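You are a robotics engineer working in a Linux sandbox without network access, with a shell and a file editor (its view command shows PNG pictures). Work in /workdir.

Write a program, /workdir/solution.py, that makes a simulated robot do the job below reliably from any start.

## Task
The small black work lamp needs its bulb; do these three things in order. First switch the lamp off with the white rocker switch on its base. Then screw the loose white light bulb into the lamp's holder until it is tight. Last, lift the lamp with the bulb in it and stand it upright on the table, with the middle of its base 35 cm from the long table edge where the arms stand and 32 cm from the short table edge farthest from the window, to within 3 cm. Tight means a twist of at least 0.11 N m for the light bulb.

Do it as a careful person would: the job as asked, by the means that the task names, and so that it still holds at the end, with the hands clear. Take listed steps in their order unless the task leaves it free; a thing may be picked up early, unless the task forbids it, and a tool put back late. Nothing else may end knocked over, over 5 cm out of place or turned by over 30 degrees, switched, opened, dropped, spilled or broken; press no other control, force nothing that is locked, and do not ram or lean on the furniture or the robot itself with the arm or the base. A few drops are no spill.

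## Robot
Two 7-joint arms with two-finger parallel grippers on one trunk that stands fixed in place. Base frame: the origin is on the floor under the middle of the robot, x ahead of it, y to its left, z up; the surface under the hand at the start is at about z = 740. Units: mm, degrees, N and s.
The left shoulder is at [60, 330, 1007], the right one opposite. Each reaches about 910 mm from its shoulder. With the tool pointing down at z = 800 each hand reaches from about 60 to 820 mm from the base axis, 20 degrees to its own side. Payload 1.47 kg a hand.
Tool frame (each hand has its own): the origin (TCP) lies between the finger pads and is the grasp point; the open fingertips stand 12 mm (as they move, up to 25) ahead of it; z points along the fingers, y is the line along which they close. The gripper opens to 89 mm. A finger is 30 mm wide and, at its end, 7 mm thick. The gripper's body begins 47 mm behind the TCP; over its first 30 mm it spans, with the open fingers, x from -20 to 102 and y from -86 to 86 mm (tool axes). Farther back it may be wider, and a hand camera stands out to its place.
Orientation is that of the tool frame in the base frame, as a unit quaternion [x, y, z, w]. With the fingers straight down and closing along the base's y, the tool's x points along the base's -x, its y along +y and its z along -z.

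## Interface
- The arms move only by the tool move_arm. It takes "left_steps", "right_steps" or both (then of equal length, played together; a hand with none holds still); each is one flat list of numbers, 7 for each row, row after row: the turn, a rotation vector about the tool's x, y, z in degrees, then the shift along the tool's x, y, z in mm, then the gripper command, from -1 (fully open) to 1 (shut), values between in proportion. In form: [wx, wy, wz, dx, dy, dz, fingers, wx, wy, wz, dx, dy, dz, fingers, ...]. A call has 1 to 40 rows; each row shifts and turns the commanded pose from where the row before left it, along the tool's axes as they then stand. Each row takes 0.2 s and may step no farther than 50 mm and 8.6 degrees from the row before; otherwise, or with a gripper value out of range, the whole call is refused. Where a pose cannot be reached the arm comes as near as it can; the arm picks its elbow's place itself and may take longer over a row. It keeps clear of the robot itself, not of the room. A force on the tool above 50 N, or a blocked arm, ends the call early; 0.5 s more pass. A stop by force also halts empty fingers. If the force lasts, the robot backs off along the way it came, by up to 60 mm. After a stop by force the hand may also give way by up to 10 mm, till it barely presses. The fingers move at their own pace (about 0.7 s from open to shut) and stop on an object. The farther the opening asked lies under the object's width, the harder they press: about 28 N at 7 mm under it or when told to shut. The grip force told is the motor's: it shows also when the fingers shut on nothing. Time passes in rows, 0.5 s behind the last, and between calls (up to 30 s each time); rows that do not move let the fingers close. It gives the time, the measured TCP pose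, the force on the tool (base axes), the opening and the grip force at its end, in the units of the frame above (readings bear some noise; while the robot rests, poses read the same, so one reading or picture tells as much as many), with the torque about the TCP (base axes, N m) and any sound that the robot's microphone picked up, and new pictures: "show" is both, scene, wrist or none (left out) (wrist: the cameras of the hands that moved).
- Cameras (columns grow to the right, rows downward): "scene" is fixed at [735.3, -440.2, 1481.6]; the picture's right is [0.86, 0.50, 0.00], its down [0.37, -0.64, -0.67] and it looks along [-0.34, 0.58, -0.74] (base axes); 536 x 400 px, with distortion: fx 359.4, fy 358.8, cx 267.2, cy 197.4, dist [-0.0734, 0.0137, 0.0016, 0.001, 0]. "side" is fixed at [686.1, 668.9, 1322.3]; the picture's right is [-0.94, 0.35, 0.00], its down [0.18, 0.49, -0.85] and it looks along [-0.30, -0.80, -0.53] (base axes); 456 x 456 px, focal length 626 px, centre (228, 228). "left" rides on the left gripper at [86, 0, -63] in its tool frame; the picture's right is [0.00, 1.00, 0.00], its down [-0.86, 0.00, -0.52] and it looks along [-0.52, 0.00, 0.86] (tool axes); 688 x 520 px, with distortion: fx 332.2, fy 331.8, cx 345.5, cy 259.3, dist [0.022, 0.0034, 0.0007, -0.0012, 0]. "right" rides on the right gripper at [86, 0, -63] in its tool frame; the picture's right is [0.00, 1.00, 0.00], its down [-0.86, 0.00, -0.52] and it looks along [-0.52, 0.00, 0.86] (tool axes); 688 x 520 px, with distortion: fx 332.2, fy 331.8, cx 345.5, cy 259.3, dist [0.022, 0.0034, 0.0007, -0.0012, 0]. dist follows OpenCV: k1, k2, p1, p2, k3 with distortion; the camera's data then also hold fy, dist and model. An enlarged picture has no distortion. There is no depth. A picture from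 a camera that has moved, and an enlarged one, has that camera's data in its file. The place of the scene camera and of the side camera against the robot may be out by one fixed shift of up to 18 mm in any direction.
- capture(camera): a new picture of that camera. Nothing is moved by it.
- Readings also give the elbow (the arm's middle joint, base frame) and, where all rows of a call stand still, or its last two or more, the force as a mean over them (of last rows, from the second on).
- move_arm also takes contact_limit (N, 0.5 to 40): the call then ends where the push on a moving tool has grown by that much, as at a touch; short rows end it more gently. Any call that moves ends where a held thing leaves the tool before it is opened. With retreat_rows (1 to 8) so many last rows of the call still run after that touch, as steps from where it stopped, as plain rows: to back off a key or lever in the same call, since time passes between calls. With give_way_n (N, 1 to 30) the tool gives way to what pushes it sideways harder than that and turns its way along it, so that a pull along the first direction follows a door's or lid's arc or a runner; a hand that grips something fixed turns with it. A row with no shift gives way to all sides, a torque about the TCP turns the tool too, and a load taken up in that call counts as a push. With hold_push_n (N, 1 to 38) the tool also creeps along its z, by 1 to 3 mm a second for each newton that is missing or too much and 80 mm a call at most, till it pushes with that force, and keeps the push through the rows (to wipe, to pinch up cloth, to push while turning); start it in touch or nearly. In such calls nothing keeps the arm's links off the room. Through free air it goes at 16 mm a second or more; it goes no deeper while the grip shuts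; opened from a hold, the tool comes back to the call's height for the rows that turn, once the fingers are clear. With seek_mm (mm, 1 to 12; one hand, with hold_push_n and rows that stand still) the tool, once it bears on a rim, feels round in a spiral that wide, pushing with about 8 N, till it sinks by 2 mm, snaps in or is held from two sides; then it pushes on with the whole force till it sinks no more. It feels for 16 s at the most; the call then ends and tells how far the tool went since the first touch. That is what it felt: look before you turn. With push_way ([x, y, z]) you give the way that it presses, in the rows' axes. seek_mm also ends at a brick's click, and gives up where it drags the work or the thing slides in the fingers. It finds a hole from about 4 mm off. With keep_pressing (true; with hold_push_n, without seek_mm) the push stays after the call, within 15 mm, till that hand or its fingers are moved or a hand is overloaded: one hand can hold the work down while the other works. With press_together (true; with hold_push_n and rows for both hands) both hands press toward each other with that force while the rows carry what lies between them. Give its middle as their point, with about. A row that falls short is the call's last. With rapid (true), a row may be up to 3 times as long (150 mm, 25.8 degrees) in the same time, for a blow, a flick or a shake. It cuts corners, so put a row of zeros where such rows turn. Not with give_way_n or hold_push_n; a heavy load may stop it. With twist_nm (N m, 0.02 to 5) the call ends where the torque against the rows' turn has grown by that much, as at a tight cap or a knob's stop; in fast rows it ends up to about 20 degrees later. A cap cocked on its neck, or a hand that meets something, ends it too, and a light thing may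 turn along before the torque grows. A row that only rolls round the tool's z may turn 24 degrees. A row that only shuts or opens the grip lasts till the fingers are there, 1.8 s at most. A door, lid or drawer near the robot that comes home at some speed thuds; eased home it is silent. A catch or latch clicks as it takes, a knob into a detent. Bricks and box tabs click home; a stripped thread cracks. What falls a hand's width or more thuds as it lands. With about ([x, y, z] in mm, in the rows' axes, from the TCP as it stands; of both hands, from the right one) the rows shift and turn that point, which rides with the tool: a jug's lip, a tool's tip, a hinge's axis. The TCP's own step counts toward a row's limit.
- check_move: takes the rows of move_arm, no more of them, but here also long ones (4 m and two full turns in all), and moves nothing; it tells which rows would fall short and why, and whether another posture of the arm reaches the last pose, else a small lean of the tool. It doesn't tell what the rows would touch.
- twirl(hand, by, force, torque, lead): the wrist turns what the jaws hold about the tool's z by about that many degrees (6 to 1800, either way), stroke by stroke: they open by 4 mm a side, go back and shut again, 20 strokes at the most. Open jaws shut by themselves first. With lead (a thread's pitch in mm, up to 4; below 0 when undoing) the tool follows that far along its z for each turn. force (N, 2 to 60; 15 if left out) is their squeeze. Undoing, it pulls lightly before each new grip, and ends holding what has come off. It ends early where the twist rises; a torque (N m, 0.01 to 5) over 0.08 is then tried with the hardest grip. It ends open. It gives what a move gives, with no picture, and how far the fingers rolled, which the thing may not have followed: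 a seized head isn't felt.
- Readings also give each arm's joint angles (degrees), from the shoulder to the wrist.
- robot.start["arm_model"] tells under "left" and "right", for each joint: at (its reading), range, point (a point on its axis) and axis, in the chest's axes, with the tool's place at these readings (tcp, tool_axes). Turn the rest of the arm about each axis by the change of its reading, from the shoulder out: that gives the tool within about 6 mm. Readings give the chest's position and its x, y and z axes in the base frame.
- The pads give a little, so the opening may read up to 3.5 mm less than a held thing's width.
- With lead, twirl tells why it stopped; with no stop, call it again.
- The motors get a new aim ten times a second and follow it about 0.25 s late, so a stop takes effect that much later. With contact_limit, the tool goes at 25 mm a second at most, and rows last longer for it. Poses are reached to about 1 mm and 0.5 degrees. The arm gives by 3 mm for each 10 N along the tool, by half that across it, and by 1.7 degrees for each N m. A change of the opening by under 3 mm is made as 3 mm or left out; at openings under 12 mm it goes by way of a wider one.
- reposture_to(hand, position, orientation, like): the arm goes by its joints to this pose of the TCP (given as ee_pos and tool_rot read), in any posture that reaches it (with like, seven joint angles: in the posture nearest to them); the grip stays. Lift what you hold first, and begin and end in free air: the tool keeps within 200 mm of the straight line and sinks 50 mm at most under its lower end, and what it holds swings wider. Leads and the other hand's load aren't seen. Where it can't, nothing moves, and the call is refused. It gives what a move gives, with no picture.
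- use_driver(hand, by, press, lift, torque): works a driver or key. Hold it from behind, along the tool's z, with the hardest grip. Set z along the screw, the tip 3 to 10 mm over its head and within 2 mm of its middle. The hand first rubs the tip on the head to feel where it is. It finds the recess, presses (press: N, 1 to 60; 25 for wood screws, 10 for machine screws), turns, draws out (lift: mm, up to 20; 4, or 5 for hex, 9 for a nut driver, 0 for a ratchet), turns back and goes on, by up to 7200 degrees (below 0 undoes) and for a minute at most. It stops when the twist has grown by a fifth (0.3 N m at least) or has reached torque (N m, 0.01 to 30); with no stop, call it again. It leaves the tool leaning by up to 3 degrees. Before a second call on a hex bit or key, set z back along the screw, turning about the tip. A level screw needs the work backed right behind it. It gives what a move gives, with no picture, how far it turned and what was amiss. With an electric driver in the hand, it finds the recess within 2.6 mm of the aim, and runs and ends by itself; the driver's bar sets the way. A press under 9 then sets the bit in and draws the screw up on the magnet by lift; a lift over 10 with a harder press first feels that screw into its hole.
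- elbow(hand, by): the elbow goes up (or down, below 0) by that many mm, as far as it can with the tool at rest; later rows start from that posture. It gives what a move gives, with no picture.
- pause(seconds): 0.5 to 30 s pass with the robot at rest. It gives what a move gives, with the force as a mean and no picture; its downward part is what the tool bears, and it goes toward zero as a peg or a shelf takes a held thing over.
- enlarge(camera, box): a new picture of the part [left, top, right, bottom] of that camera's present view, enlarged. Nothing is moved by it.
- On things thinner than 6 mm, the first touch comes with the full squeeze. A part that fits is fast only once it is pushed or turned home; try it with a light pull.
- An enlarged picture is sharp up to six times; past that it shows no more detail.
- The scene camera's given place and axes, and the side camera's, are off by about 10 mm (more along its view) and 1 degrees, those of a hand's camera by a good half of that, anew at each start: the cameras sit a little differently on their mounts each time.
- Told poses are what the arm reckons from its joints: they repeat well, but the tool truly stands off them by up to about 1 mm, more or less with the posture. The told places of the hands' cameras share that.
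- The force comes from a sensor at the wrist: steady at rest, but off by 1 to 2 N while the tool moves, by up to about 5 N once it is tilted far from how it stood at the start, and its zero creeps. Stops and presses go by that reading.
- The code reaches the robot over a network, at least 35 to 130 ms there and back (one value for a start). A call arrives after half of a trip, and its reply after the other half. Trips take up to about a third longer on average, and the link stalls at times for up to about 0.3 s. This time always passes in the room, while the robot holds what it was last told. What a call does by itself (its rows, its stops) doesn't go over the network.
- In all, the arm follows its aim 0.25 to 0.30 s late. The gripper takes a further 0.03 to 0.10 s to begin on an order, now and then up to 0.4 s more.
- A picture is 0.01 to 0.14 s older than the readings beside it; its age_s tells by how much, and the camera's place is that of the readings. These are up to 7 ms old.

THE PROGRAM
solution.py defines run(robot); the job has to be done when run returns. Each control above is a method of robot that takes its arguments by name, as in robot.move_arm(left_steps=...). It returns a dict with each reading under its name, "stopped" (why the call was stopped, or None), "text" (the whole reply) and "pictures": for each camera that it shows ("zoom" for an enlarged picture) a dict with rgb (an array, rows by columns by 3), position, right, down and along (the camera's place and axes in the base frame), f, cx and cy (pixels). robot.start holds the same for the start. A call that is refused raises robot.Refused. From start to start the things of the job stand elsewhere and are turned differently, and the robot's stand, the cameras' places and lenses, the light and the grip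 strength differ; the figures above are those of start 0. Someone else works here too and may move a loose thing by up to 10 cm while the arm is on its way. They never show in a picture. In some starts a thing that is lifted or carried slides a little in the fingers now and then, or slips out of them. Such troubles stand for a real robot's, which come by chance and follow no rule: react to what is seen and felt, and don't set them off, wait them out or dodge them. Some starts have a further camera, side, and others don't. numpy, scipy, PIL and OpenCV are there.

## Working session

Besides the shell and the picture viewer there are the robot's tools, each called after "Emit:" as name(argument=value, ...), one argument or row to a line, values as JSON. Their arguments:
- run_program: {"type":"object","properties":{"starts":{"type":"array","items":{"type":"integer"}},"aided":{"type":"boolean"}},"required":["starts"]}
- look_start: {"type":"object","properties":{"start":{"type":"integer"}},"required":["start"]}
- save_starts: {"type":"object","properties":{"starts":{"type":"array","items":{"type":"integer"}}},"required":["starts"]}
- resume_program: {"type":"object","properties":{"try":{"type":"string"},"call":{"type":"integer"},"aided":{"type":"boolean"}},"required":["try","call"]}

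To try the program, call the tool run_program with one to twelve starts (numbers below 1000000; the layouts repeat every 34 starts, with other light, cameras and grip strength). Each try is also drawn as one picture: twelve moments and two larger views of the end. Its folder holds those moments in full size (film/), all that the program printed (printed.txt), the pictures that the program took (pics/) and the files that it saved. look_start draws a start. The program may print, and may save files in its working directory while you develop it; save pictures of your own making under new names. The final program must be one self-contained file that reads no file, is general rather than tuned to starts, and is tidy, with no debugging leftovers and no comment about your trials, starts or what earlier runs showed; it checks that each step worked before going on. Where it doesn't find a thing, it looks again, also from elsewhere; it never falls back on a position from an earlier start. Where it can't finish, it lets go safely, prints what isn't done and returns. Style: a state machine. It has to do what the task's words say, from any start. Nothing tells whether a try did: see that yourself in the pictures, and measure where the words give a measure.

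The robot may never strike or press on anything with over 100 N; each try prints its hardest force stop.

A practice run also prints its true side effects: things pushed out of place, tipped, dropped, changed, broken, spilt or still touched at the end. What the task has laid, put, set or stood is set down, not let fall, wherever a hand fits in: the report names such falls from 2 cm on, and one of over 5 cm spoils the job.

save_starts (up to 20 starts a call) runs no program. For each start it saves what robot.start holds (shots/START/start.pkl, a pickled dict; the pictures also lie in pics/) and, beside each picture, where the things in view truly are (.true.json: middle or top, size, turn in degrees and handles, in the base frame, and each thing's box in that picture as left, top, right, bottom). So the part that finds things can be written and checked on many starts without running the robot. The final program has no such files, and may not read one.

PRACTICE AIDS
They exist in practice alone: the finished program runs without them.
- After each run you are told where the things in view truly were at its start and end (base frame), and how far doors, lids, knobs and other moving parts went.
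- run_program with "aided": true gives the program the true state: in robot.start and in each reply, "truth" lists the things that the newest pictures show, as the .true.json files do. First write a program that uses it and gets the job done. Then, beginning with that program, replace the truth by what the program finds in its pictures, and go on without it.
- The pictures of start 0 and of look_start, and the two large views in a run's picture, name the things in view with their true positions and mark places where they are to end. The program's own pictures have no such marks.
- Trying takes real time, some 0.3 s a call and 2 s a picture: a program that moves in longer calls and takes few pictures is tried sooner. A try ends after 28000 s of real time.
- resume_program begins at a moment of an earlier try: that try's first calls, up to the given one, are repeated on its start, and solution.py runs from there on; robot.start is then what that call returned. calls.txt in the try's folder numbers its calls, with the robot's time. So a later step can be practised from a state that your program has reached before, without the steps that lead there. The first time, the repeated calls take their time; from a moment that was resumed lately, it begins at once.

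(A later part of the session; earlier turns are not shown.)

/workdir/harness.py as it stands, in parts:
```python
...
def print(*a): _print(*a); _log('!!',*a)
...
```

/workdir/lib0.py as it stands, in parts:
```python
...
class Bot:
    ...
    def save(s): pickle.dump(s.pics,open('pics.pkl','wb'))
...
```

View /workdir/v/ends.png

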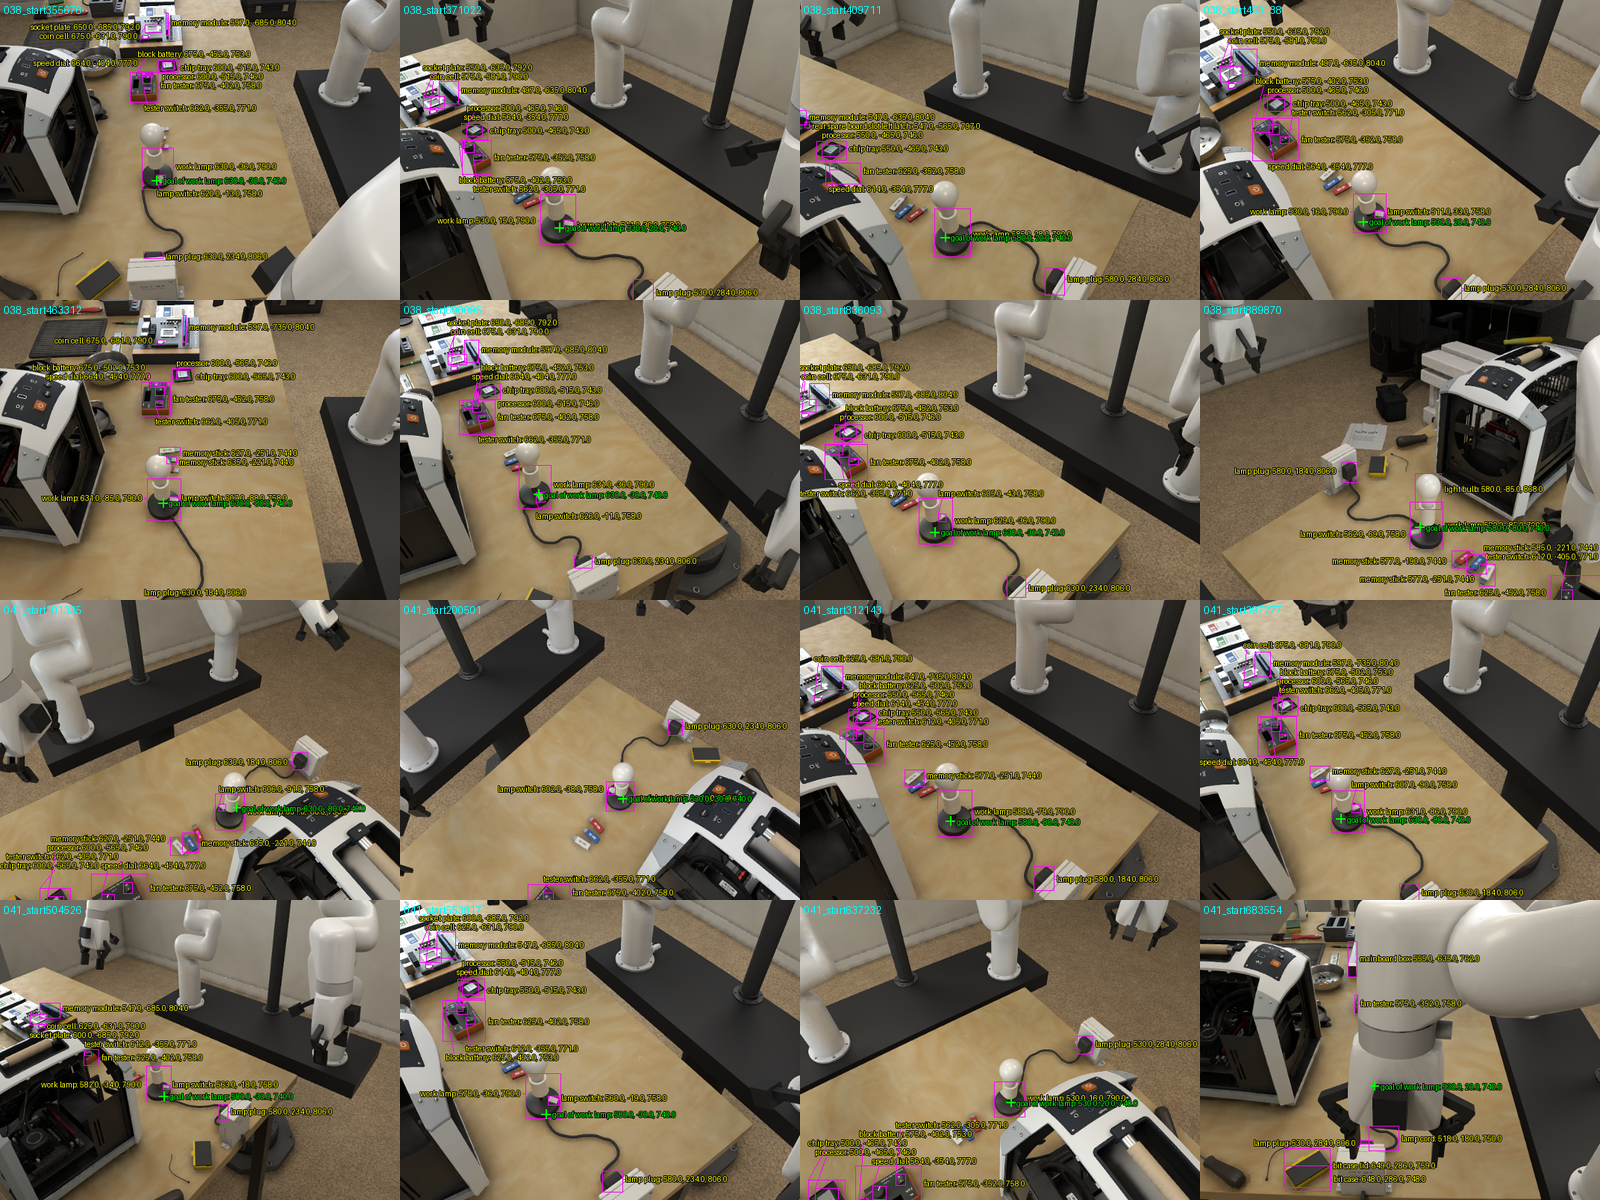

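```bash
cd /workdir && ls runs/041_start683554/pics | tail -6; grep -n -E "open\(|truth|pickle|\.npy|imread|import os|#" solution.py | cut -c1-130
python - <<'E'
import glob
from PIL import Image, ImageDraw
ds=sorted(glob.glob('runs/038_*'))+sorted(glob.glob('runs/041_*'))
W,H=400,300
M=Image.new('RGB',(4*W,4*H))
for k,d in enumerate(ds):
    fs=sorted(glob.glob(d+'/pics/*zoom*.png'))
    t=Image.open(fs[-1]).convert('RGB').resize((W,H),Image.LANCZOS)
    ImageDraw.Draw(t).text((4,4),d[5:]+' '+fs[-1].split('/')[-1],fill=(0,255,255))
    M.paste(t,(k%4*W,k//4*H))
M.save('v/close.png')
E
```

```text
267_zoom.json
267_zoom.png
276_left.json
276_left.png
277_zoom.json
277_zoom.png
25:# ---------------------------------------------------------------- geometry
114:# ---------------------------------------------------------------- pictures
647:# ---------------------------------------------------------------- the arms
868:# ---------------------------------------------------------------- planning
1024:# ---------------------------------------------------------------- seeing
1165:# ---------------------------------------------------------------- ways of doing the steps
1269:# ---------------------------------------------------------------- the job
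1306:    # ---- helpers
1382:    # ---- states: finding the things
1417:    # ---- states: the switch
1443:    # ---- states: the bulb
1543:    # ---- states: the lamp
1595:    # ---- states: after trouble, and at the end
```

View /workdir/v/close.png

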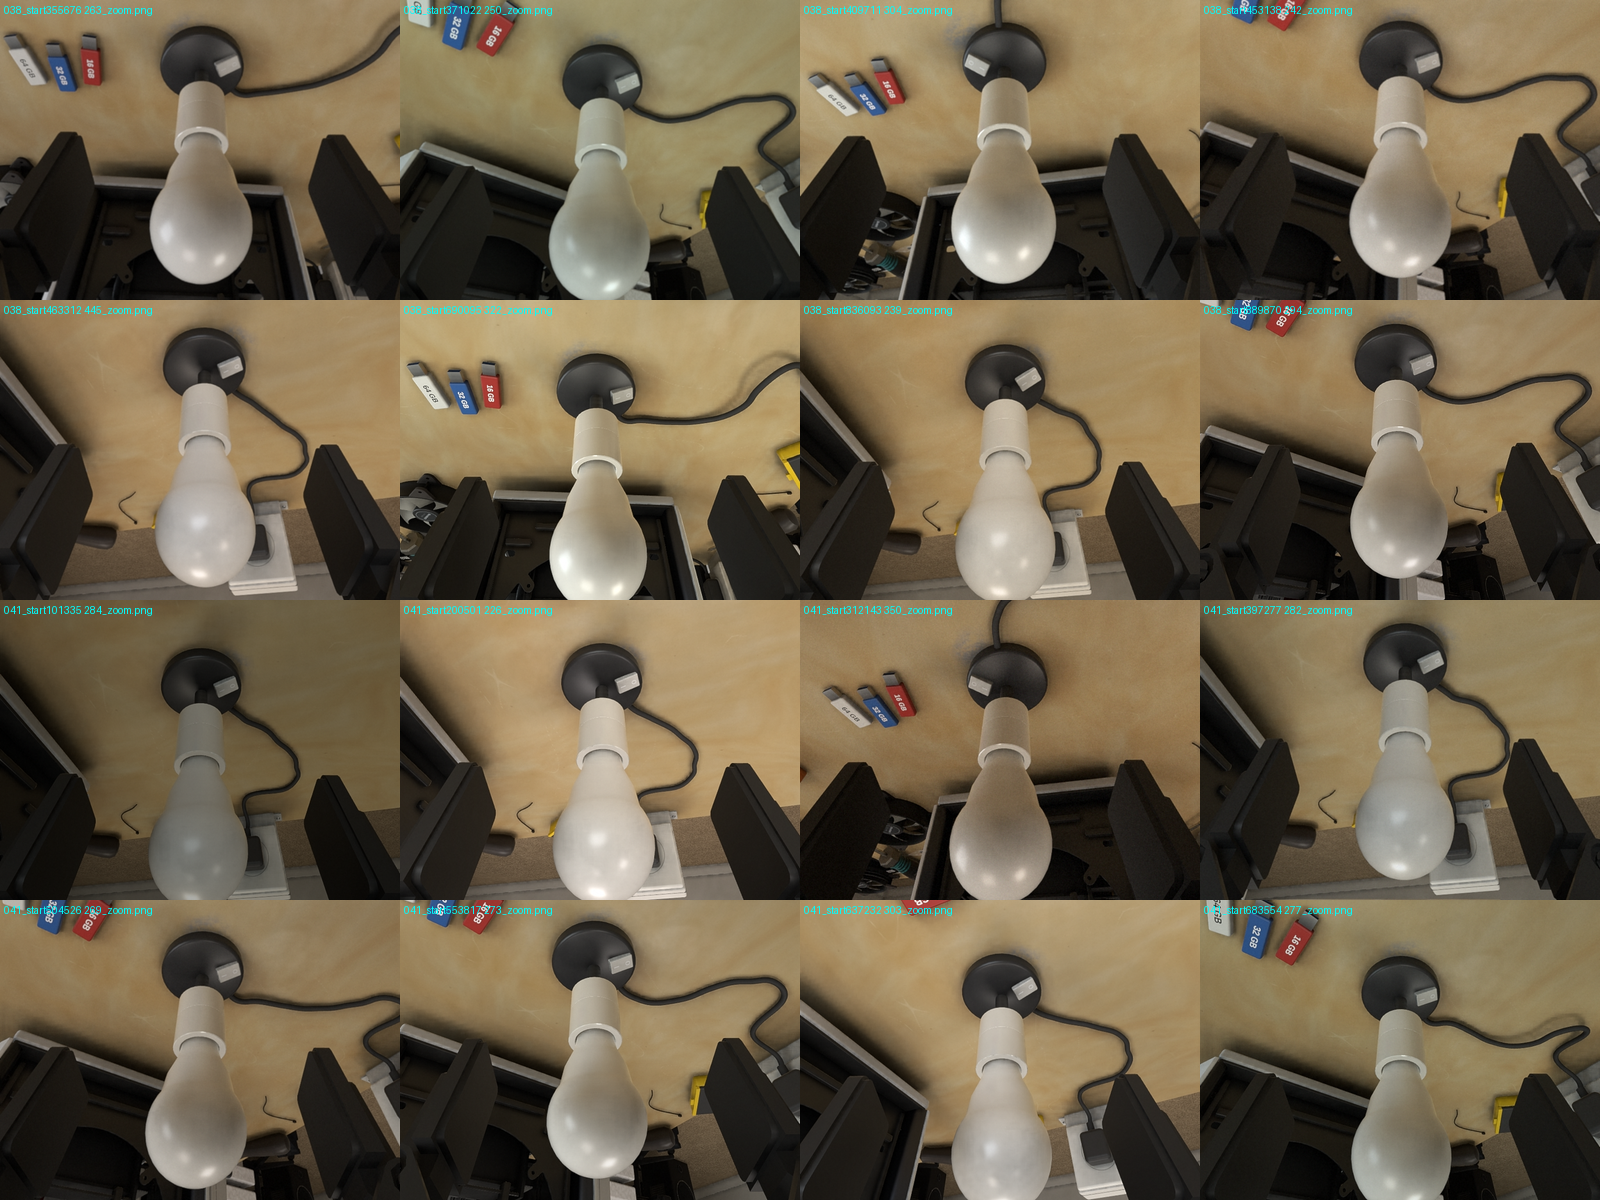

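Emit:
run_program(
  starts=[915500,819711,954922,546390,299501,199694,694639,198595],
)

```text
start 915500: the program ran to its end; ended at 454 s after 219 calls; force stops 0; side effects: none; picture: runs/042_start915500/film.png
truly, at the start (base frame, mm): lamp switch middle [619.0, 4.0, 758.0], turned to 10.0 degrees (shut -10.0, open 10.0); work lamp middle [597.0, 16.0, 790.0], turned 57.0 degrees; table corner top [580.0, -120.0, 740.0], turned -90.0 degrees; lamp plug middle [580.0, 184.0, 806.0], turned 0.0 degrees; lamp cord middle [556.0, 53.0, 747.0]; light bulb middle [550.0, -100.0, 792.0], turned -90.0 degrees; bit case lid middle [699.0, 186.0, 759.0], turned to -0.0 degrees (shut 0.0, open 150.0); bit case middle [698.0, 186.0, 748.0], turned -50.0 degrees; reset button middle [772.0, -137.0, 1074.0], slid to -0.0 (shut 0.0, open 2.0); fan speed button middle [767.0, -114.0, 1073.0], slid to -0.0 (shut 0.0, open 2.0); power button middle [771.0, -83.0, 1073.0], slid to -0.0 (shut 0.0, open 2.0); memory stick middle [577.0, -251.0, 744.0], turned 8.0 degrees; memory stick middle [577.0, -190.0, 744.0], turned -10.0 degrees; memory stick middle [585.0, -221.0, 744.0], turned -1.0 degrees; tester switch middle [612.0, -405.0, 771.0], turned to -10.0 degrees (shut -10.0, open 10.0); cable tie middle [765.0, 161.0, 742.0], turned -90.0 degrees
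truly, at the end (base frame, mm): lamp switch middle [551.0, -98.0, 758.0], turned to -10.0 degrees (shut -10.0, open 10.0); work lamp middle [571.0, -85.0, 790.0], turned -61.0 degrees; table corner top [580.0, -120.0, 740.0], turned -90.0 degrees; speed dial middle [614.0, -454.0, 777.0], turned to 0.0 degrees (shut 0.0, open 270.0); tester switch middle [612.0, -405.0, 771.0], turned to -10.0 degrees (shut -10.0, open 10.0); fan tester middle [625.0, -452.0, 758.0], turned -90.0 degrees; processor middle [550.0, -565.0, 746.0], turned -82.0 degrees; block battery middle [625.0, -502.0, 753.0], turned -90.0 degrees; chip tray middle [550.0, -565.0, 743.0], turned -82.0 degrees; rear spare board slot left latch middle [547.0, -665.0, 797.0], turned to 0.0 degrees (shut 0.0, open 35.0); lamp plug middle [580.0, 184.0, 806.0], turned 0.0 degrees; memory stick middle [577.0, -251.0, 744.0], turned 8.0 degrees; coin cell middle [625.0, -681.0, 790.0], turned -90.0 degrees; memory module middle [547.0, -735.0, 804.0], turned -90.0 degrees; memory stick middle [585.0, -221.0, 744.0], turned -1.0 degrees; light bulb middle [571.0, -85.0, 868.0], turned 159.0 degrees
truly, parts that move: lamp switch turns from -10 (shut) to 10 (open) degrees: 10 at the start, -10 to 10 on the way, -10 at the end; bit case lid turns from 0 (shut) to 150 (open) degrees: -0 at the start, -0 to -0 on the way, -0 at the end; reset button slides from 0 (shut) to 2 (open) mm: -0 at the start, -0 to -0 on the way, -0 at the end; fan speed button slides from 0 (shut) to 2 (open) mm: -0 at the start, -0 to -0 on the way, -0 at the end; power button slides from 0 (shut) to 2 (open) mm: -0 at the start, -0 to -0 on the way, -0 at the end; tester switch turns from -10 (shut) to 10 (open) degrees: -10 at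 the start, -10 to -10 on the way, -10 at the end; front radiator screw turns from 720 (shut) to 0 (open) degrees: 720 at the start, 720 to 720 on the way, 720 at the end; rear spare board slot left latch turns from 0 (shut) to 35 (open) degrees: 0 at the start, 0 to 0 on the way, 0 at the end
The job is done.

start 819711: the program ran to its end; ended at 373 s after 189 calls; force stops 0; side effects: none; picture: runs/042_start819711/film.png
truly, at the start (base frame, mm): lamp switch middle [445.0, 153.0, 758.0], turned to 10.0 degrees (shut -10.0, open 10.0); work lamp middle [462.0, 135.0, 790.0], turned -141.0 degrees; table corner top [530.0, -20.0, 740.0], turned -90.0 degrees; lamp plug middle [530.0, 284.0, 806.0], turned 0.0 degrees; light bulb middle [500.0, 0.0, 792.0], turned -90.0 degrees; lamp cord middle [475.0, 258.0, 747.0]; reset button middle [722.0, -37.0, 1074.0], slid to -0.0 (shut 0.0, open 2.0); fan speed button middle [717.0, -13.0, 1073.0], slid to -0.0 (shut 0.0, open 2.0); power button middle [721.0, 17.0, 1073.0], slid to -0.0 (shut 0.0, open 2.0); memory stick middle [527.0, -90.0, 744.0], turned -10.0 degrees; memory stick middle [527.0, -151.0, 744.0], turned 8.0 degrees; memory stick middle [535.0, -120.0, 744.0], turned -1.0 degrees; bit case lid middle [648.0, 286.0, 759.0], turned to -0.0 degrees (shut 0.0, open 150.0); bit case middle [648.0, 286.0, 748.0], turned -50.0 degrees; tester switch middle [562.0, -305.0, 771.0], turned to -10.0 degrees (shut -10.0, open 10.0); speed dial middle [564.0, -354.0, 777.0], turned to 0.0 degrees (shut 0.0, open 270.0)
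truly, at the end (base frame, mm): lamp switch middle [514.0, 32.0, 758.0], turned to -10.0 degrees (shut -10.0, open 10.0); work lamp middle [532.0, 16.0, 790.0], turned -137.0 degrees; table corner top [530.0, -20.0, 740.0], turned -90.0 degrees; front spare board slot left latch middle [483.0, -560.0, 796.0], turned to 35.0 degrees (shut 0.0, open 35.0); rear spare board slot left latch middle [497.0, -565.0, 797.0], turned to 0.0 degrees (shut 0.0, open 35.0); lamp plug middle [530.0, 284.0, 806.0], turned 0.0 degrees; speed dial middle [564.0, -354.0, 777.0], turned to 0.0 degrees (shut 0.0, open 270.0); processor middle [500.0, -465.0, 746.0], turned -82.0 degrees; coin cell clip middle [563.0, -581.0, 793.0], turned to 0.0 degrees (shut 0.0, open 35.0); chip tray middle [500.0, -465.0, 743.0], turned -82.0 degrees; memory module middle [497.0, -635.0, 804.0], turned -90.0 degrees; coin cell middle [575.0, -581.0, 790.0], turned -90.0 degrees; block battery middle [575.0, -401.0, 753.0], turned -90.0 degrees; tester switch middle [562.0, -305.0, 771.0], turned to -10.0 degrees (shut -10.0, open 10.0); fan tester middle [575.0, -352.0, 758.0], turned -90.0 degrees; socket plate middle [550.0, -635.0, 792.0], turned to -0.0 degrees (shut 0.0, open 110.0)
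truly, parts that move: lamp switch turns from -10 (shut) to 10 (open) degrees: 10 at the start, -10 to 10 on the way, -10 at the end; reset button slides from 0 (shut) to 2 (open) mm: -0 at the start, -0 to -0 on the way, -0 at the end; fan speed button slides from 0 (shut) to 2 (open) mm: -0 at the start, -0 to -0 on the way, -0 at the end; power button slides from 0 (shut) to 2 (open) mm: -0 at the start, -0 to -0 on the way, -0 at the end; bit case lid turns from 0 (shut) to 150 (open) degrees: -0 at the start, -0 to -0 on the way, -0 at the end; tester switch turns from -10 (shut) to 10 (open) degrees: -10 at the start, -10 to -10 on the way, -10 at the end; speed dial turns from 0 (shut) to 270 (open) degrees: 0 at the start, 0 to 0 on the way, 0 at the end; front spare board slot left latch turns from 0 (shut) to 35 (open) degrees: 35 at the start, 35 to 35 on the way, 35 at the end
The job is done.

start 954922: the program ran to its end; ended at 485 s after 336 calls; force stops 0; side effects: none; picture: runs/042_start954922/film.png
truly, at the start (base frame, mm): lamp switch middle [628.0, -10.0, 758.0], turned to 10.0 degrees (shut -10.0, open 10.0); work lamp middle [646.0, -27.0, 790.0], turned -137.0 degrees; table corner top [580.0, -70.0, 740.0], turned -90.0 degrees; light bulb middle [550.0, -50.0, 792.0], turned -90.0 degrees; lamp plug middle [580.0, 234.0, 806.0], turned 0.0 degrees; reset button middle [772.0, -87.0, 1074.0], slid to -0.0 (shut 0.0, open 2.0); fan speed button middle [767.0, -64.0, 1073.0], slid to -0.0 (shut 0.0, open 2.0); memory stick middle [577.0, -140.0, 744.0], turned -10.0 degrees; memory stick middle [577.0, -201.0, 744.0], turned 8.0 degrees; memory stick middle [585.0, -171.0, 744.0], turned -1.0 degrees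; lamp cord middle [593.0, 118.0, 746.0]; power button middle [771.0, -33.0, 1073.0], slid to -0.0 (shut 0.0, open 2.0); tester switch middle [612.0, -355.0, 771.0], turned to -10.0 degrees (shut -10.0, open 10.0); bit case lid middle [699.0, 236.0, 759.0], turned to -0.0 degrees (shut 0.0, open 150.0); speed dial middle [614.0, -404.0, 777.0], turned to 0.0 degrees (shut 0.0, open 270.0); bit case middle [698.0, 236.0, 748.0], turned -50.0 degrees
truly, at the end (base frame, mm): lamp switch middle [563.0, -19.0, 758.0], turned to -10.0 degrees (shut -10.0, open 10.0); work lamp middle [581.0, -36.0, 790.0], turned -138.0 degrees; table corner top [580.0, -70.0, 740.0], turned -90.0 degrees; speed dial middle [614.0, -404.0, 777.0], turned to 0.0 degrees (shut 0.0, open 270.0); processor middle [550.0, -515.0, 746.0], turned -82.0 degrees; tester switch middle [612.0, -355.0, 771.0], turned to -10.0 degrees (shut -10.0, open 10.0); chip tray middle [550.0, -515.0, 743.0], turned -82.0 degrees; block battery middle [625.0, -452.0, 753.0], turned -90.0 degrees; fan tester middle [625.0, -402.0, 758.0], turned -90.0 degrees; lamp plug middle [580.0, 234.0, 806.0], turned 0.0 degrees; coin cell clip middle [613.0, -631.0, 793.0], turned to 0.0 degrees (shut 0.0, open 35.0); memory module middle [547.0, -685.0, 804.0], turned -90.0 degrees; coin cell middle [625.0, -631.0, 790.0], turned -90.0 degrees; socket plate middle [600.0, -685.0, 792.0], turned to -0.0 degrees (shut 0.0, open 110.0); spare mainboard middle [605.0, -685.0, 803.0], turned -90.0 degrees; socket lever middle [598.0, -717.0, 792.0], turned to -0.0 degrees (shut 0.0, open 110.0)
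truly, parts that move: lamp switch turns from -10 (shut) to 10 (open) degrees: 10 at the start, -10 to 10 on the way, -10 at the end; reset button slides from 0 (shut) to 2 (open) mm: -0 at the start, -0 to -0 on the way, -0 at the end; fan speed button slides from 0 (shut) to 2 (open) mm: -0 at the start, -0 to -0 on the way, -0 at the end; power button slides from 0 (shut) to 2 (open) mm: -0 at the start, -0 to -0 on the way, -0 at the end; tester switch turns from -10 (shut) to 10 (open) degrees: -10 at the start, -10 to -10 on the way, -10 at the end; bit case lid turns from 0 (shut) to 150 (open) degrees: -0 at the start, -0 to -0 on the way, -0 at the end; speed dial turns from 0 (shut) to 270 (open) degrees: 0 at the start, 0 to 0 on the way, 0 at the end; front radiator rotor turns from 0 (shut) to 360 (open) degrees: -0 at the start, -0 to -0 on the way, -0 at the end
The job is done.

start 546390: the program ran to its end; ended at 490 s after 282 calls; force stops 1, the hardest at 50 N; side effects: none; picture: runs/042_start546390/film.png
truly, at the start (base frame, mm): lamp switch middle [640.0, -1.0, 758.0], turned to 10.0 degrees (shut -10.0, open 10.0); work lamp middle [663.0, 7.0, 790.0], turned -77.0 degrees; table corner top [630.0, -120.0, 740.0], turned -90.0 degrees; lamp plug middle [630.0, 184.0, 806.0], turned 0.0 degrees; lamp cord middle [580.0, 116.0, 746.0]; light bulb middle [600.0, -100.0, 792.0], turned -90.0 degrees; bit case lid middle [749.0, 186.0, 759.0], turned to -0.0 degrees (shut 0.0, open 150.0); bit case middle [748.0, 186.0, 748.0], turned -50.0 degrees; power button middle [821.0, -83.0, 1073.0], slid to -0.0 (shut 0.0, open 2.0); memory stick middle [627.0, -190.0, 744.0], turned -10.0 degrees; fan speed button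 middle [817.0, -114.0, 1073.0], slid to -0.0 (shut 0.0, open 2.0); memory stick middle [635.0, -221.0, 744.0], turned -1.0 degrees; memory stick middle [627.0, -251.0, 744.0], turned 8.0 degrees
truly, at the end (base frame, mm): lamp switch middle [604.0, -87.0, 758.0], turned to -10.0 degrees (shut -10.0, open 10.0); work lamp middle [628.0, -85.0, 790.0], turned -89.0 degrees; table corner top [630.0, -120.0, 740.0], turned -90.0 degrees; speed dial middle [664.0, -454.0, 777.0], turned to 0.0 degrees (shut 0.0, open 270.0); tester switch middle [662.0, -405.0, 771.0], turned to -10.0 degrees (shut -10.0, open 10.0); processor middle [600.0, -565.0, 746.0], turned -82.0 degrees; front spare board slot left latch middle [583.0, -660.0, 796.0], turned to 35.0 degrees (shut 0.0, open 35.0); chip tray middle [600.0, -565.0, 743.0], turned -82.0 degrees; fan tester middle [675.0, -452.0, 758.0], turned -90.0 degrees; rear spare board slot left latch middle [597.0, -665.0, 797.0], turned to 0.0 degrees (shut 0.0, open 35.0); block battery middle [675.0, -502.0, 753.0], turned -90.0 degrees; memory stick middle [627.0, -251.0, 744.0], turned 8.0 degrees; lamp plug middle [630.0, 184.0, 806.0], turned 0.0 degrees; memory module middle [597.0, -735.0, 804.0], turned -90.0 degrees; memory stick middle [635.0, -221.0, 744.0], turned -1.0 degrees; light bulb middle [628.0, -85.0, 868.0], turned -93.0 degrees
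truly, parts that move: lamp switch turns from -10 (shut) to 10 (open) degrees: 10 at the start, -10 to 10 on the way, -10 at the end; bit case lid turns from 0 (shut) to 150 (open) degrees: -0 at the start, -0 to -0 on the way, -0 at the end; power button slides from 0 (shut) to 2 (open) mm: -0 at the start, -0 to -0 on the way, -0 at the end; fan speed button slides from 0 (shut) to 2 (open) mm: -0 at the start, -0 to -0 on the way, -0 at the end; reset button slides from 0 (shut) to 2 (open) mm: -0 at the start, -0 to -0 on the way, -0 at the end; tester switch turns from -10 (shut) to 10 (open) degrees: -10 at the start, -10 to -10 on the way, -10 at the end; front computer slot left latch turns from 0 (shut) to 35 (open) degrees: 0 at the start, 0 to 0 on the way, 0 at the end; front radiator rotor turns from 0 (shut) to 360 (open) degrees: -0 at the start, -0 to -0 on the way, -0 at the end
The job is done.

start 299501: the program ran to its end; ended at 580 s after 402 calls; force stops 0; side effects: none; picture: runs/042_start299501/film.png
truly, at the start (base frame, mm): lamp switch middle [664.0, -32.0, 758.0], turned to 10.0 degrees (shut -10.0, open 10.0); work lamp middle [688.0, -26.0, 790.0], turned -81.0 degrees; table corner top [630.0, -20.0, 740.0], turned -90.0 degrees; lamp plug middle [630.0, 284.0, 806.0], turned 0.0 degrees; lamp cord middle [618.0, 146.0, 746.0]; light bulb middle [600.0, 0.0, 792.0], turned -90.0 degrees
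truly, at the end (base frame, mm): lamp switch middle [608.0, 9.0, 758.0], turned to -10.0 degrees (shut -10.0, open 10.0); work lamp middle [633.0, 13.0, 790.0], turned -86.0 degrees; table corner top [630.0, -20.0, 740.0], turned -90.0 degrees; front spare board slot left latch middle [583.0, -560.0, 796.0], turned to 35.0 degrees (shut 0.0, open 35.0); rear spare board slot left latch middle [597.0, -565.0, 797.0], turned to 0.0 degrees (shut 0.0, open 35.0); processor middle [600.0, -465.0, 746.0], turned -82.0 degrees; chip tray middle [600.0, -465.0, 743.0], turned -82.0 degrees; lamp plug middle [630.0, 284.0, 806.0], turned 0.0 degrees; memory module middle [597.0, -635.0, 804.0], turned -90.0 degrees; speed dial middle [664.0, -354.0, 777.0], turned to 0.0 degrees (shut 0.0, open 270.0); coin cell clip middle [663.0, -581.0, 793.0], turned to 0.0 degrees (shut 0.0, open 35.0); coin cell middle [675.0, -581.0, 790.0], turned -90.0 degrees; block battery middle [675.0, -402.0, 753.0], turned -90.0 degrees; tester switch middle [662.0, -305.0, 771.0], turned to -10.0 degrees (shut -10.0, open 10.0); socket plate middle [650.0, -635.0, 792.0], turned to -0.0 degrees (shut 0.0, open 110.0); fan tester middle [675.0, -352.0, 758.0], turned -90.0 degrees
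truly, parts that move: lamp switch turns from -10 (shut) to 10 (open) degrees: 10 at the start, -10 to 10 on the way, -10 at the end; power button slides from 0 (shut) to 2 (open) mm: -0 at the start, -0 to -0 on the way, -0 at the end; fan speed button slides from 0 (shut) to 2 (open) mm: -0 at the start, -0 to -0 on the way, -0 at the end; reset button slides from 0 (shut) to 2 (open) mm: -0 at the start, -0 to -0 on the way, -0 at the end; tester switch turns from -10 (shut) to 10 (open) degrees: -10 at the start, -10 to -10 on the way, -10 at the end; speed dial turns from 0 (shut) to 270 (open) degrees: 0 at the start, 0 to 0 on the way, 0 at the end; bit case lid turns from 0 (shut) to 150 (open) degrees: -0 at the start, -0 to -0 on the way, -0 at the end; front radiator rotor turns from 0 (shut) to 360 (open) degrees: -0 at the start, -0 to -0 on the way, -0 at the end
The job is done.

start 199694: the program ran to its end; ended at 575 s after 402 calls; force stops 0; side effects: none; picture: runs/042_start199694/film.png
truly, at the start (base frame, mm): lamp switch middle [604.0, 27.0, 758.0], turned to 10.0 degrees (shut -10.0, open 10.0); work lamp middle [628.0, 30.0, 790.0], turned -89.0 degrees; table corner top [580.0, -70.0, 740.0], turned -90.0 degrees; lamp plug middle [580.0, 234.0, 806.0], turned 0.0 degrees; light bulb middle [550.0, -50.0, 792.0], turned -90.0 degrees; lamp cord middle [544.0, 152.0, 746.0]; memory stick middle [577.0, -201.0, 744.0], turned 8.0 degrees; memory stick middle [577.0, -140.0, 744.0], turned -10.0 degrees; memory stick middle [585.0, -171.0, 744.0], turned -1.0 degrees; tester switch middle [612.0, -355.0, 771.0], turned to -10.0 degrees (shut -10.0, open 10.0); reset button middle [772.0, -87.0, 1074.0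], slid to -0.0 (shut 0.0, open 2.0); fan speed button middle [767.0, -64.0, 1073.0], slid to -0.0 (shut 0.0, open 2.0); speed dial middle [614.0, -404.0, 777.0], turned to 0.0 degrees (shut 0.0, open 270.0); power button middle [771.0, -33.0, 1073.0], slid to -0.0 (shut 0.0, open 2.0); fan tester middle [625.0, -402.0, 758.0], turned -90.0 degrees; bit case lid middle [699.0, 236.0, 759.0], turned to -0.0 degrees (shut 0.0, open 150.0)
truly, at the end (base frame, mm): lamp switch middle [553.0, -35.0, 758.0], turned to -10.0 degrees (shut -10.0, open 10.0); work lamp middle [578.0, -36.0, 790.0], turned -95.0 degrees; table corner top [580.0, -70.0, 740.0], turned -90.0 degrees; speed dial middle [614.0, -404.0, 777.0], turned to 0.0 degrees (shut 0.0, open 270.0); front spare board slot left latch middle [533.0, -610.0, 796.0], turned to 35.0 degrees (shut 0.0, open 35.0); rear spare board slot left latch middle [547.0, -615.0, 797.0], turned to 0.0 degrees (shut 0.0, open 35.0); processor middle [550.0, -515.0, 746.0], turned -82.0 degrees; tester switch middle [612.0, -355.0, 771.0], turned to -10.0 degrees (shut -10.0, open 10.0); chip tray middle [550.0, -515.0, 743.0], turned -82.0 degrees; block battery middle [625.0, -452.0, 753.0], turned -90.0 degrees; fan tester middle [625.0, -402.0, 758.0], turned -90.0 degrees; lamp plug middle [580.0, 234.0, 806.0], turned 0.0 degrees; coin cell clip middle [613.0, -631.0, 793.0], turned to 0.0 degrees (shut 0.0, open 35.0); memory module middle [547.0, -685.0, 804.0], turned -90.0 degrees; coin cell middle [625.0, -631.0, 790.0], turned -90.0 degrees; socket plate middle [600.0, -685.0, 792.0], turned to -0.0 degrees (shut 0.0, open 110.0)
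truly, parts that move: lamp switch turns from -10 (shut) to 10 (open) degrees: 10 at the start, -10 to 10 on the way, -10 at the end; tester switch turns from -10 (shut) to 10 (open) degrees: -10 at the start, -10 to -10 on the way, -10 at the end; reset button slides from 0 (shut) to 2 (open) mm: -0 at the start, -0 to -0 on the way, -0 at the end; fan speed button slides from 0 (shut) to 2 (open) mm: -0 at the start, -0 to -0 on the way, -0 at the end; speed dial turns from 0 (shut) to 270 (open) degrees: 0 at the start, 0 to 0 on the way, 0 at the end; power button slides from 0 (shut) to 2 (open) mm: -0 at the start, -0 to -0 on the way, -0 at the end; bit case lid turns from 0 (shut) to 150 (open) degrees: -0 at the start, -0 to -0 on the way, -0 at the end; socket plate turns from 0 (shut) to 110 (open) degrees: -0 at the start, -0 to -0 on the way, -0 at the end
The job is done.

start 694639: the program ran to its end; ended at 597 s after 313 calls; force stops 0; side effects: none; picture: runs/042_start694639/film.png
truly, at the start (base frame, mm): lamp switch middle [581.0, 16.0, 758.0], turned to 10.0 degrees (shut -10.0, open 10.0); work lamp middle [558.0, 25.0, 790.0], turned 63.0 degrees; table corner top [530.0, -120.0, 740.0], turned -90.0 degrees; light bulb middle [500.0, -100.0, 792.0], turned -90.0 degrees; lamp plug middle [530.0, 184.0, 806.0], turned 0.0 degrees; fan speed button middle [717.0, -113.0, 1073.0], slid to -0.0 (shut 0.0, open 2.0); reset button middle [722.0, -137.0, 1074.0], slid to -0.0 (shut 0.0, open 2.0); power button middle [721.0, -83.0, 1073.0], slid to -0.0 (shut 0.0, open 2.0); memory stick middle [527.0, -190.0, 744.0], turned -10.0 degrees; lamp cord middle [514.0, 54.0, 747.0]; memory stick middle [535.0, -220.0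, 744.0], turned -1.0 degrees; memory stick middle [527.0, -251.0, 744.0], turned 8.0 degrees; front radiator screw middle [778.0, -232.0, 989.0], turned to 720.0 degrees (shut 720.0, open 0.0)
truly, at the end (base frame, mm): lamp switch middle [506.0, -98.0, 758.0], turned to -10.0 degrees (shut -10.0, open 10.0); work lamp middle [529.0, -89.0, 790.0], turned -72.0 degrees; table corner top [530.0, -120.0, 740.0], turned -90.0 degrees; speed dial middle [564.0, -454.0, 777.0], turned to 0.0 degrees (shut 0.0, open 270.0); tester switch middle [562.0, -405.0, 771.0], turned to -10.0 degrees (shut -10.0, open 10.0); fan tester middle [575.0, -452.0, 758.0], turned -90.0 degrees; block battery middle [575.0, -501.0, 753.0], turned -90.0 degrees; processor middle [500.0, -565.0, 746.0], turned -82.0 degrees; chip tray middle [500.0, -565.0, 743.0], turned -82.0 degrees; front spare board slot left latch middle [483.0, -660.0, 796.0], turned to 35.0 degrees (shut 0.0, open 35.0); rear spare board slot left latch middle [497.0, -665.0, 797.0], turned to 0.0 degrees (shut 0.0, open 35.0); memory stick middle [527.0, -251.0, 744.0], turned 8.0 degrees; lamp plug middle [530.0, 184.0, 806.0], turned 0.0 degrees; coin cell clip middle [563.0, -681.0, 793.0], turned to 0.0 degrees (shut 0.0, open 35.0); coin cell middle [575.0, -681.0, 790.0], turned -90.0 degrees; front radiator screw middle [778.0, -232.0, 989.0], turned to 720.0 degrees (shut 720.0, open 0.0)
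truly, parts that move: lamp switch turns from -10 (shut) to 10 (open) degrees: 10 at the start, -10 to 10 on the way, -10 at the end; fan speed button slides from 0 (shut) to 2 (open) mm: -0 at the start, -0 to -0 on the way, -0 at the end; reset button slides from 0 (shut) to 2 (open) mm: -0 at the start, -0 to -0 on the way, -0 at the end; power button slides from 0 (shut) to 2 (open) mm: -0 at the start, -0 to -0 on the way, -0 at the end; front radiator screw turns from 720 (shut) to 0 (open) degrees: 720 at the start, 720 to 720 on the way, 720 at the end; bit case lid turns from 0 (shut) to 150 (open) degrees: -0 at the start, -0 to -0 on the way, -0 at the end; front radiator rotor turns from 0 (shut) to 360 (open) degrees: -0 at the start, -0 to -0 on the way, -0 at the end; tester switch turns from -10 (shut) to 10 (open) degrees: -10 at the start, -10 to -10 on the way, -10 at the end
lift_lamp: the lamp slid in the fingers
The job is done.

start 198595: the program ran to its end; ended at 422 s after 228 calls; force stops 0; side effects: none; picture: runs/042_start198595/film.png
truly, at the start (base frame, mm): lamp switch middle [515.0, 73.0, 758.0], turned to 10.0 degrees (shut -10.0, open 10.0); work lamp middle [538.0, 65.0, 790.0], turned -113.0 degrees; table corner top [530.0, -70.0, 740.0], turned -90.0 degrees; lamp plug middle [530.0, 234.0, 806.0], turned 0.0 degrees; light bulb middle [500.0, -50.0, 792.0], turned -90.0 degrees; fan speed button middle [717.0, -63.0, 1073.0], slid to -0.0 (shut 0.0, open 2.0); reset button middle [722.0, -87.0, 1074.0], slid to -0.0 (shut 0.0, open 2.0); lamp cord middle [485.0, 181.0, 746.0]; power button middle [721.0, -33.0, 1073.0], slid to -0.0 (shut 0.0, open 2.0); memory stick middle [527.0, -140.0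, 744.0], turned -10.0 degrees; memory stick middle [535.0, -170.0, 744.0], turned -1.0 degrees; memory stick middle [527.0, -201.0, 744.0], turned 8.0 degrees; bit case lid middle [648.0, 236.0, 759.0], turned to -0.0 degrees (shut 0.0, open 150.0); bit case middle [648.0, 236.0, 748.0], turned -50.0 degrees; tester switch middle [562.0, -355.0, 771.0], turned to -10.0 degrees (shut -10.0, open 10.0); speed dial middle [564.0, -404.0, 777.0], turned to 0.0 degrees (shut 0.0, open 270.0)
truly, at the end (base frame, mm): lamp switch middle [507.0, -23.0, 758.0], turned to -10.0 degrees (shut -10.0, open 10.0); work lamp middle [530.0, -34.0, 790.0], turned -119.0 degrees; table corner top [530.0, -70.0, 740.0], turned -90.0 degrees; speed dial middle [564.0, -404.0, 777.0], turned to 0.0 degrees (shut 0.0, open 270.0); tester switch middle [562.0, -355.0, 771.0], turned to -10.0 degrees (shut -10.0, open 10.0); front spare board slot left latch middle [483.0, -610.0, 796.0], turned to 35.0 degrees (shut 0.0, open 35.0); rear spare board slot left latch middle [497.0, -615.0, 797.0], turned to 0.0 degrees (shut 0.0, open 35.0); processor middle [500.0, -515.0, 746.0], turned -82.0 degrees; block battery middle [575.0, -451.0, 753.0], turned -90.0 degrees; chip tray middle [500.0, -515.0, 743.0], turned -82.0 degrees; fan tester middle [575.0, -402.0, 758.0], turned -90.0 degrees; lamp plug middle [530.0, 234.0, 806.0], turned 0.0 degrees; coin cell clip middle [563.0, -631.0, 793.0], turned to 0.0 degrees (shut 0.0, open 35.0); coin cell middle [575.0, -631.0, 790.0], turned -90.0 degrees; memory module middle [497.0, -685.0, 804.0], turned -90.0 degrees; socket plate middle [550.0, -685.0, 792.0], turned to -0.0 degrees (shut 0.0, open 110.0)
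truly, parts that move: lamp switch turns from -10 (shut) to 10 (open) degrees: 10 at the start, -10 to 10 on the way, -10 at the end; fan speed button slides from 0 (shut) to 2 (open) mm: -0 at the start, -0 to -0 on the way, -0 at the end; reset button slides from 0 (shut) to 2 (open) mm: -0 at the start, -0 to -0 on the way, -0 at the end; power button slides from 0 (shut) to 2 (open) mm: -0 at the start, -0 to -0 on the way, -0 at the end; bit case lid turns from 0 (shut) to 150 (open) degrees: -0 at the start, -0 to -0 on the way, -0 at the end; tester switch turns from -10 (shut) to 10 (open) degrees: -10 at the start, -10 to -10 on the way, -10 at the end; speed dial turns from 0 (shut) to 270 (open) degrees: 0 at the start, 0 to 0 on the way, 0 at the end; front computer slot left latch turns from 0 (shut) to 35 (open) degrees: 0 at the start, 0 to 0 on the way, 0 at the end
The job is done.
```

```bash
cd /workdir && sed -n 30,62p runs/042_start546390/calls.txt | awk '{printf "%s  %.1f %s\n",$1,$2-p,$4; p=$2}'
python - <<'E'
import glob
from PIL import Image, ImageDraw
ds=sorted(glob.glob('runs/042_*'))
W,H=400,300
M=Image.new('RGB',(4*W,4*H))
for k,d in enumerate(ds):
    fs=sorted(glob.glob(d+'/pics/*zoom*.png'))
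    t=Image.open(fs[-1]).convert('RGB').resize((W,H),Image.LANCZOS)
    ImageDraw.Draw(t).text((4,4),d[5:],fill=(0,255,255))
    M.paste(t,(k%4*W,k//4*2*H))
    M.paste(Image.open(d+'/film.png').convert('RGB').crop((52,600,588,1000)).resize((W,H),Image.LANCZOS),(k%4*W,(k//4*2+1)*H))
M.save('v/close.png')
E
```

```text
30  58.0 enlarge
31  10.7 move_arm
32  3.3 move_arm
33  2.5 move_arm
34  0.1 capture
35  0.2 enlarge
36  5.4 move_arm
37  2.6 move_arm
38  3.8 move_arm
39  0.2 enlarge
40  6.6 move_arm
41  0.9 move_arm
42  1.1 pause
43  1.3 move_arm
44  1.3 move_arm
45  1.2 move_arm
46  1.3 move_arm
47  1.2 move_arm
48  1.3 move_arm
49  1.4 move_arm
50  1.3 move_arm
51  1.2 move_arm
52  2.1 move_arm
53  3.5 move_arm
54  0.2 capture
55  0.1 enlarge
56  7.2 move_arm
57  3.3 move_arm
58  2.6 move_arm
59  0.2 enlarge
60  4.6 move_arm
61  1.8 move_arm
62  2.0 move_arm
```

View /workdir/v/close.png

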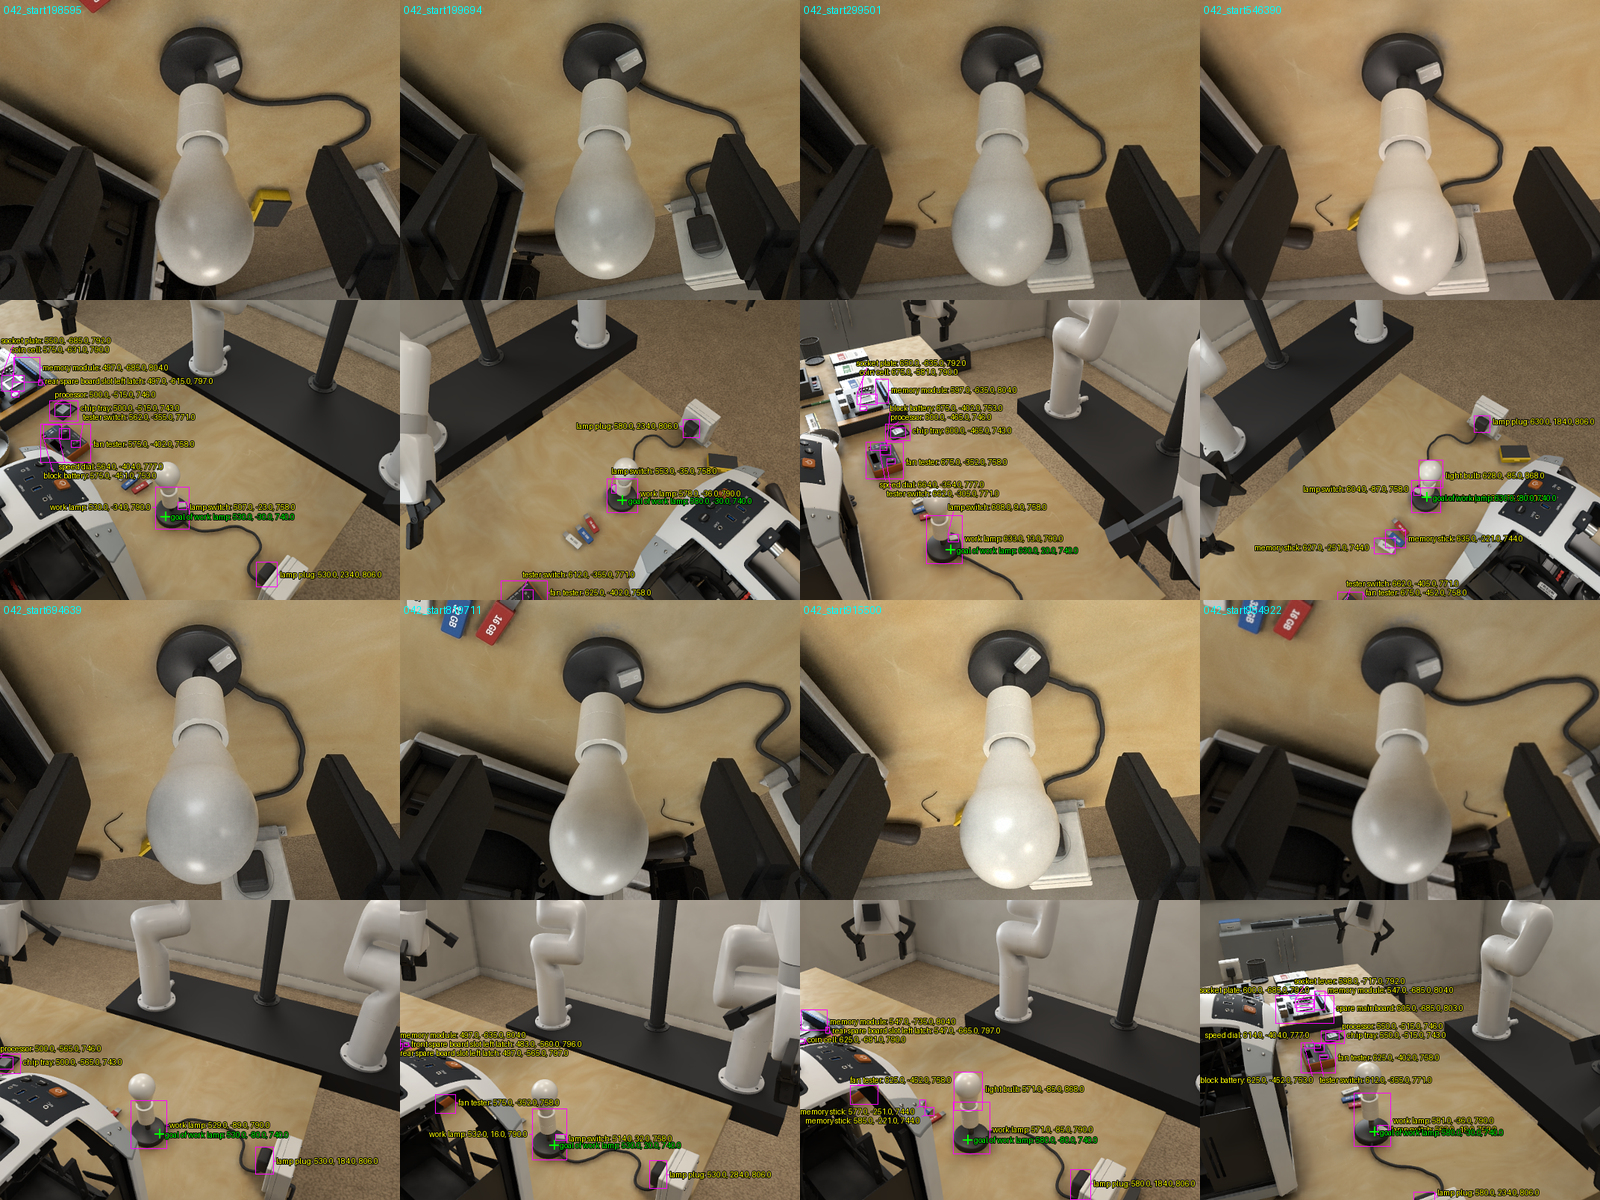

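```bash
cd /workdir && cat > solution.py <<'E'
def run(robot):
    s = robot.start
    print(s.get("stopped"), "|", s.get("heard"), "|", s.get("left_force"), s.get("right_force"))
E
```

```text
(no output)
```

Emit:
resume_program(
  try="042_start546390",
  call=50,
)

```text
start 546390: the program ran to its end; ended at 106 s after 0 calls; force stops 1, the hardest at 50 N; side effects: lamp switch is still touched; picture: runs/043_start546390/film.png
truly, at the start (base frame, mm): lamp switch middle [640.0, -1.0, 758.0], turned to 10.0 degrees (shut -10.0, open 10.0); work lamp middle [663.0, 7.0, 790.0], turned -77.0 degrees; table corner top [630.0, -120.0, 740.0], turned -90.0 degrees; lamp plug middle [630.0, 184.0, 806.0], turned 0.0 degrees; lamp cord middle [580.0, 116.0, 746.0]; light bulb middle [600.0, -100.0, 792.0], turned -90.0 degrees; bit case lid middle [749.0, 186.0, 759.0], turned to -0.0 degrees (shut 0.0, open 150.0); bit case middle [748.0, 186.0, 748.0], turned -50.0 degrees; power button middle [821.0, -83.0, 1073.0], slid to -0.0 (shut 0.0, open 2.0); memory stick middle [627.0, -190.0, 744.0], turned -10.0 degrees; fan speed button middle [817.0, -114.0, 1073.0], slid to -0.0 (shut 0.0, open 2.0); memory stick middle [635.0, -221.0, 744.0], turned -1.0 degrees; memory stick middle [627.0, -251.0, 744.0], turned 8.0 degrees
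truly, at the end (base frame, mm): lamp switch middle [639.0, -1.0, 758.0], turned to -10.0 degrees (shut -10.0, open 10.0); work lamp middle [663.0, 7.0, 790.0], turned -77.0 degrees; table corner top [630.0, -120.0, 740.0], turned -90.0 degrees; light bulb middle [600.0, -100.0, 792.0], turned -90.0 degrees; lamp cord middle [580.0, 116.0, 746.0]; memory stick middle [627.0, -190.0, 744.0], turned -10.0 degrees; lamp plug middle [630.0, 184.0, 806.0], turned 0.0 degrees; memory stick middle [635.0, -221.0, 744.0], turned -1.0 degrees; bit case lid middle [749.0, 186.0, 759.0], turned to -0.0 degrees (shut 0.0, open 150.0); bit case middle [748.0, 186.0, 748.0], turned -50.0 degrees; memory stick middle [627.0, -251.0, 744.0], turned 8.0 degrees; cable tie middle [815.0, 161.0, 742.0], turned -90.0 degrees; speed dial middle [664.0, -454.0, 777.0], turned to 0.0 degrees (shut 0.0, open 270.0); tester switch middle [662.0, -405.0, 771.0], turned to -10.0 degrees (shut -10.0, open 10.0); processor middle [600.0, -565.0, 746.0], turned -82.0 degrees; front spare board slot left latch middle [583.0, -660.0, 796.0], turned to 35.0 degrees (shut 0.0, open 35.0)
truly, parts that move: lamp switch turns from -10 (shut) to 10 (open) degrees: 10 at the start, -10 to 10 on the way, -10 at the end; bit case lid turns from 0 (shut) to 150 (open) degrees: -0 at the start, -0 to -0 on the way, -0 at the end; power button slides from 0 (shut) to 2 (open) mm: -0 at the start, -0 to -0 on the way, -0 at the end; fan speed button slides from 0 (shut) to 2 (open) mm: -0 at the start, -0 to -0 on the way, -0 at the end; reset button slides from 0 (shut) to 2 (open) mm: -0 at the start, -0 to -0 on the way, -0 at the end; tester switch turns from -10 (shut) to 10 (open) degrees: -10 at the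 start, -10 to -10 on the way, -10 at the end; speed dial turns from 0 (shut) to 270 (open) degrees: 0 at the start, 0 to 0 on the way, 0 at the end; case fan rotor turns from 0 (shut) to 360 (open) degrees: -0 at the start, -0 to -0 on the way, -0 at the end
stopped in row 4 (left hand): the force on the tool passed its limit at 50 N (the readings are from after the stop); the commanded pose is now the measured one | click | [-1.1, -1.3, 2.0] [0.7, -0.4, 0.1]
```

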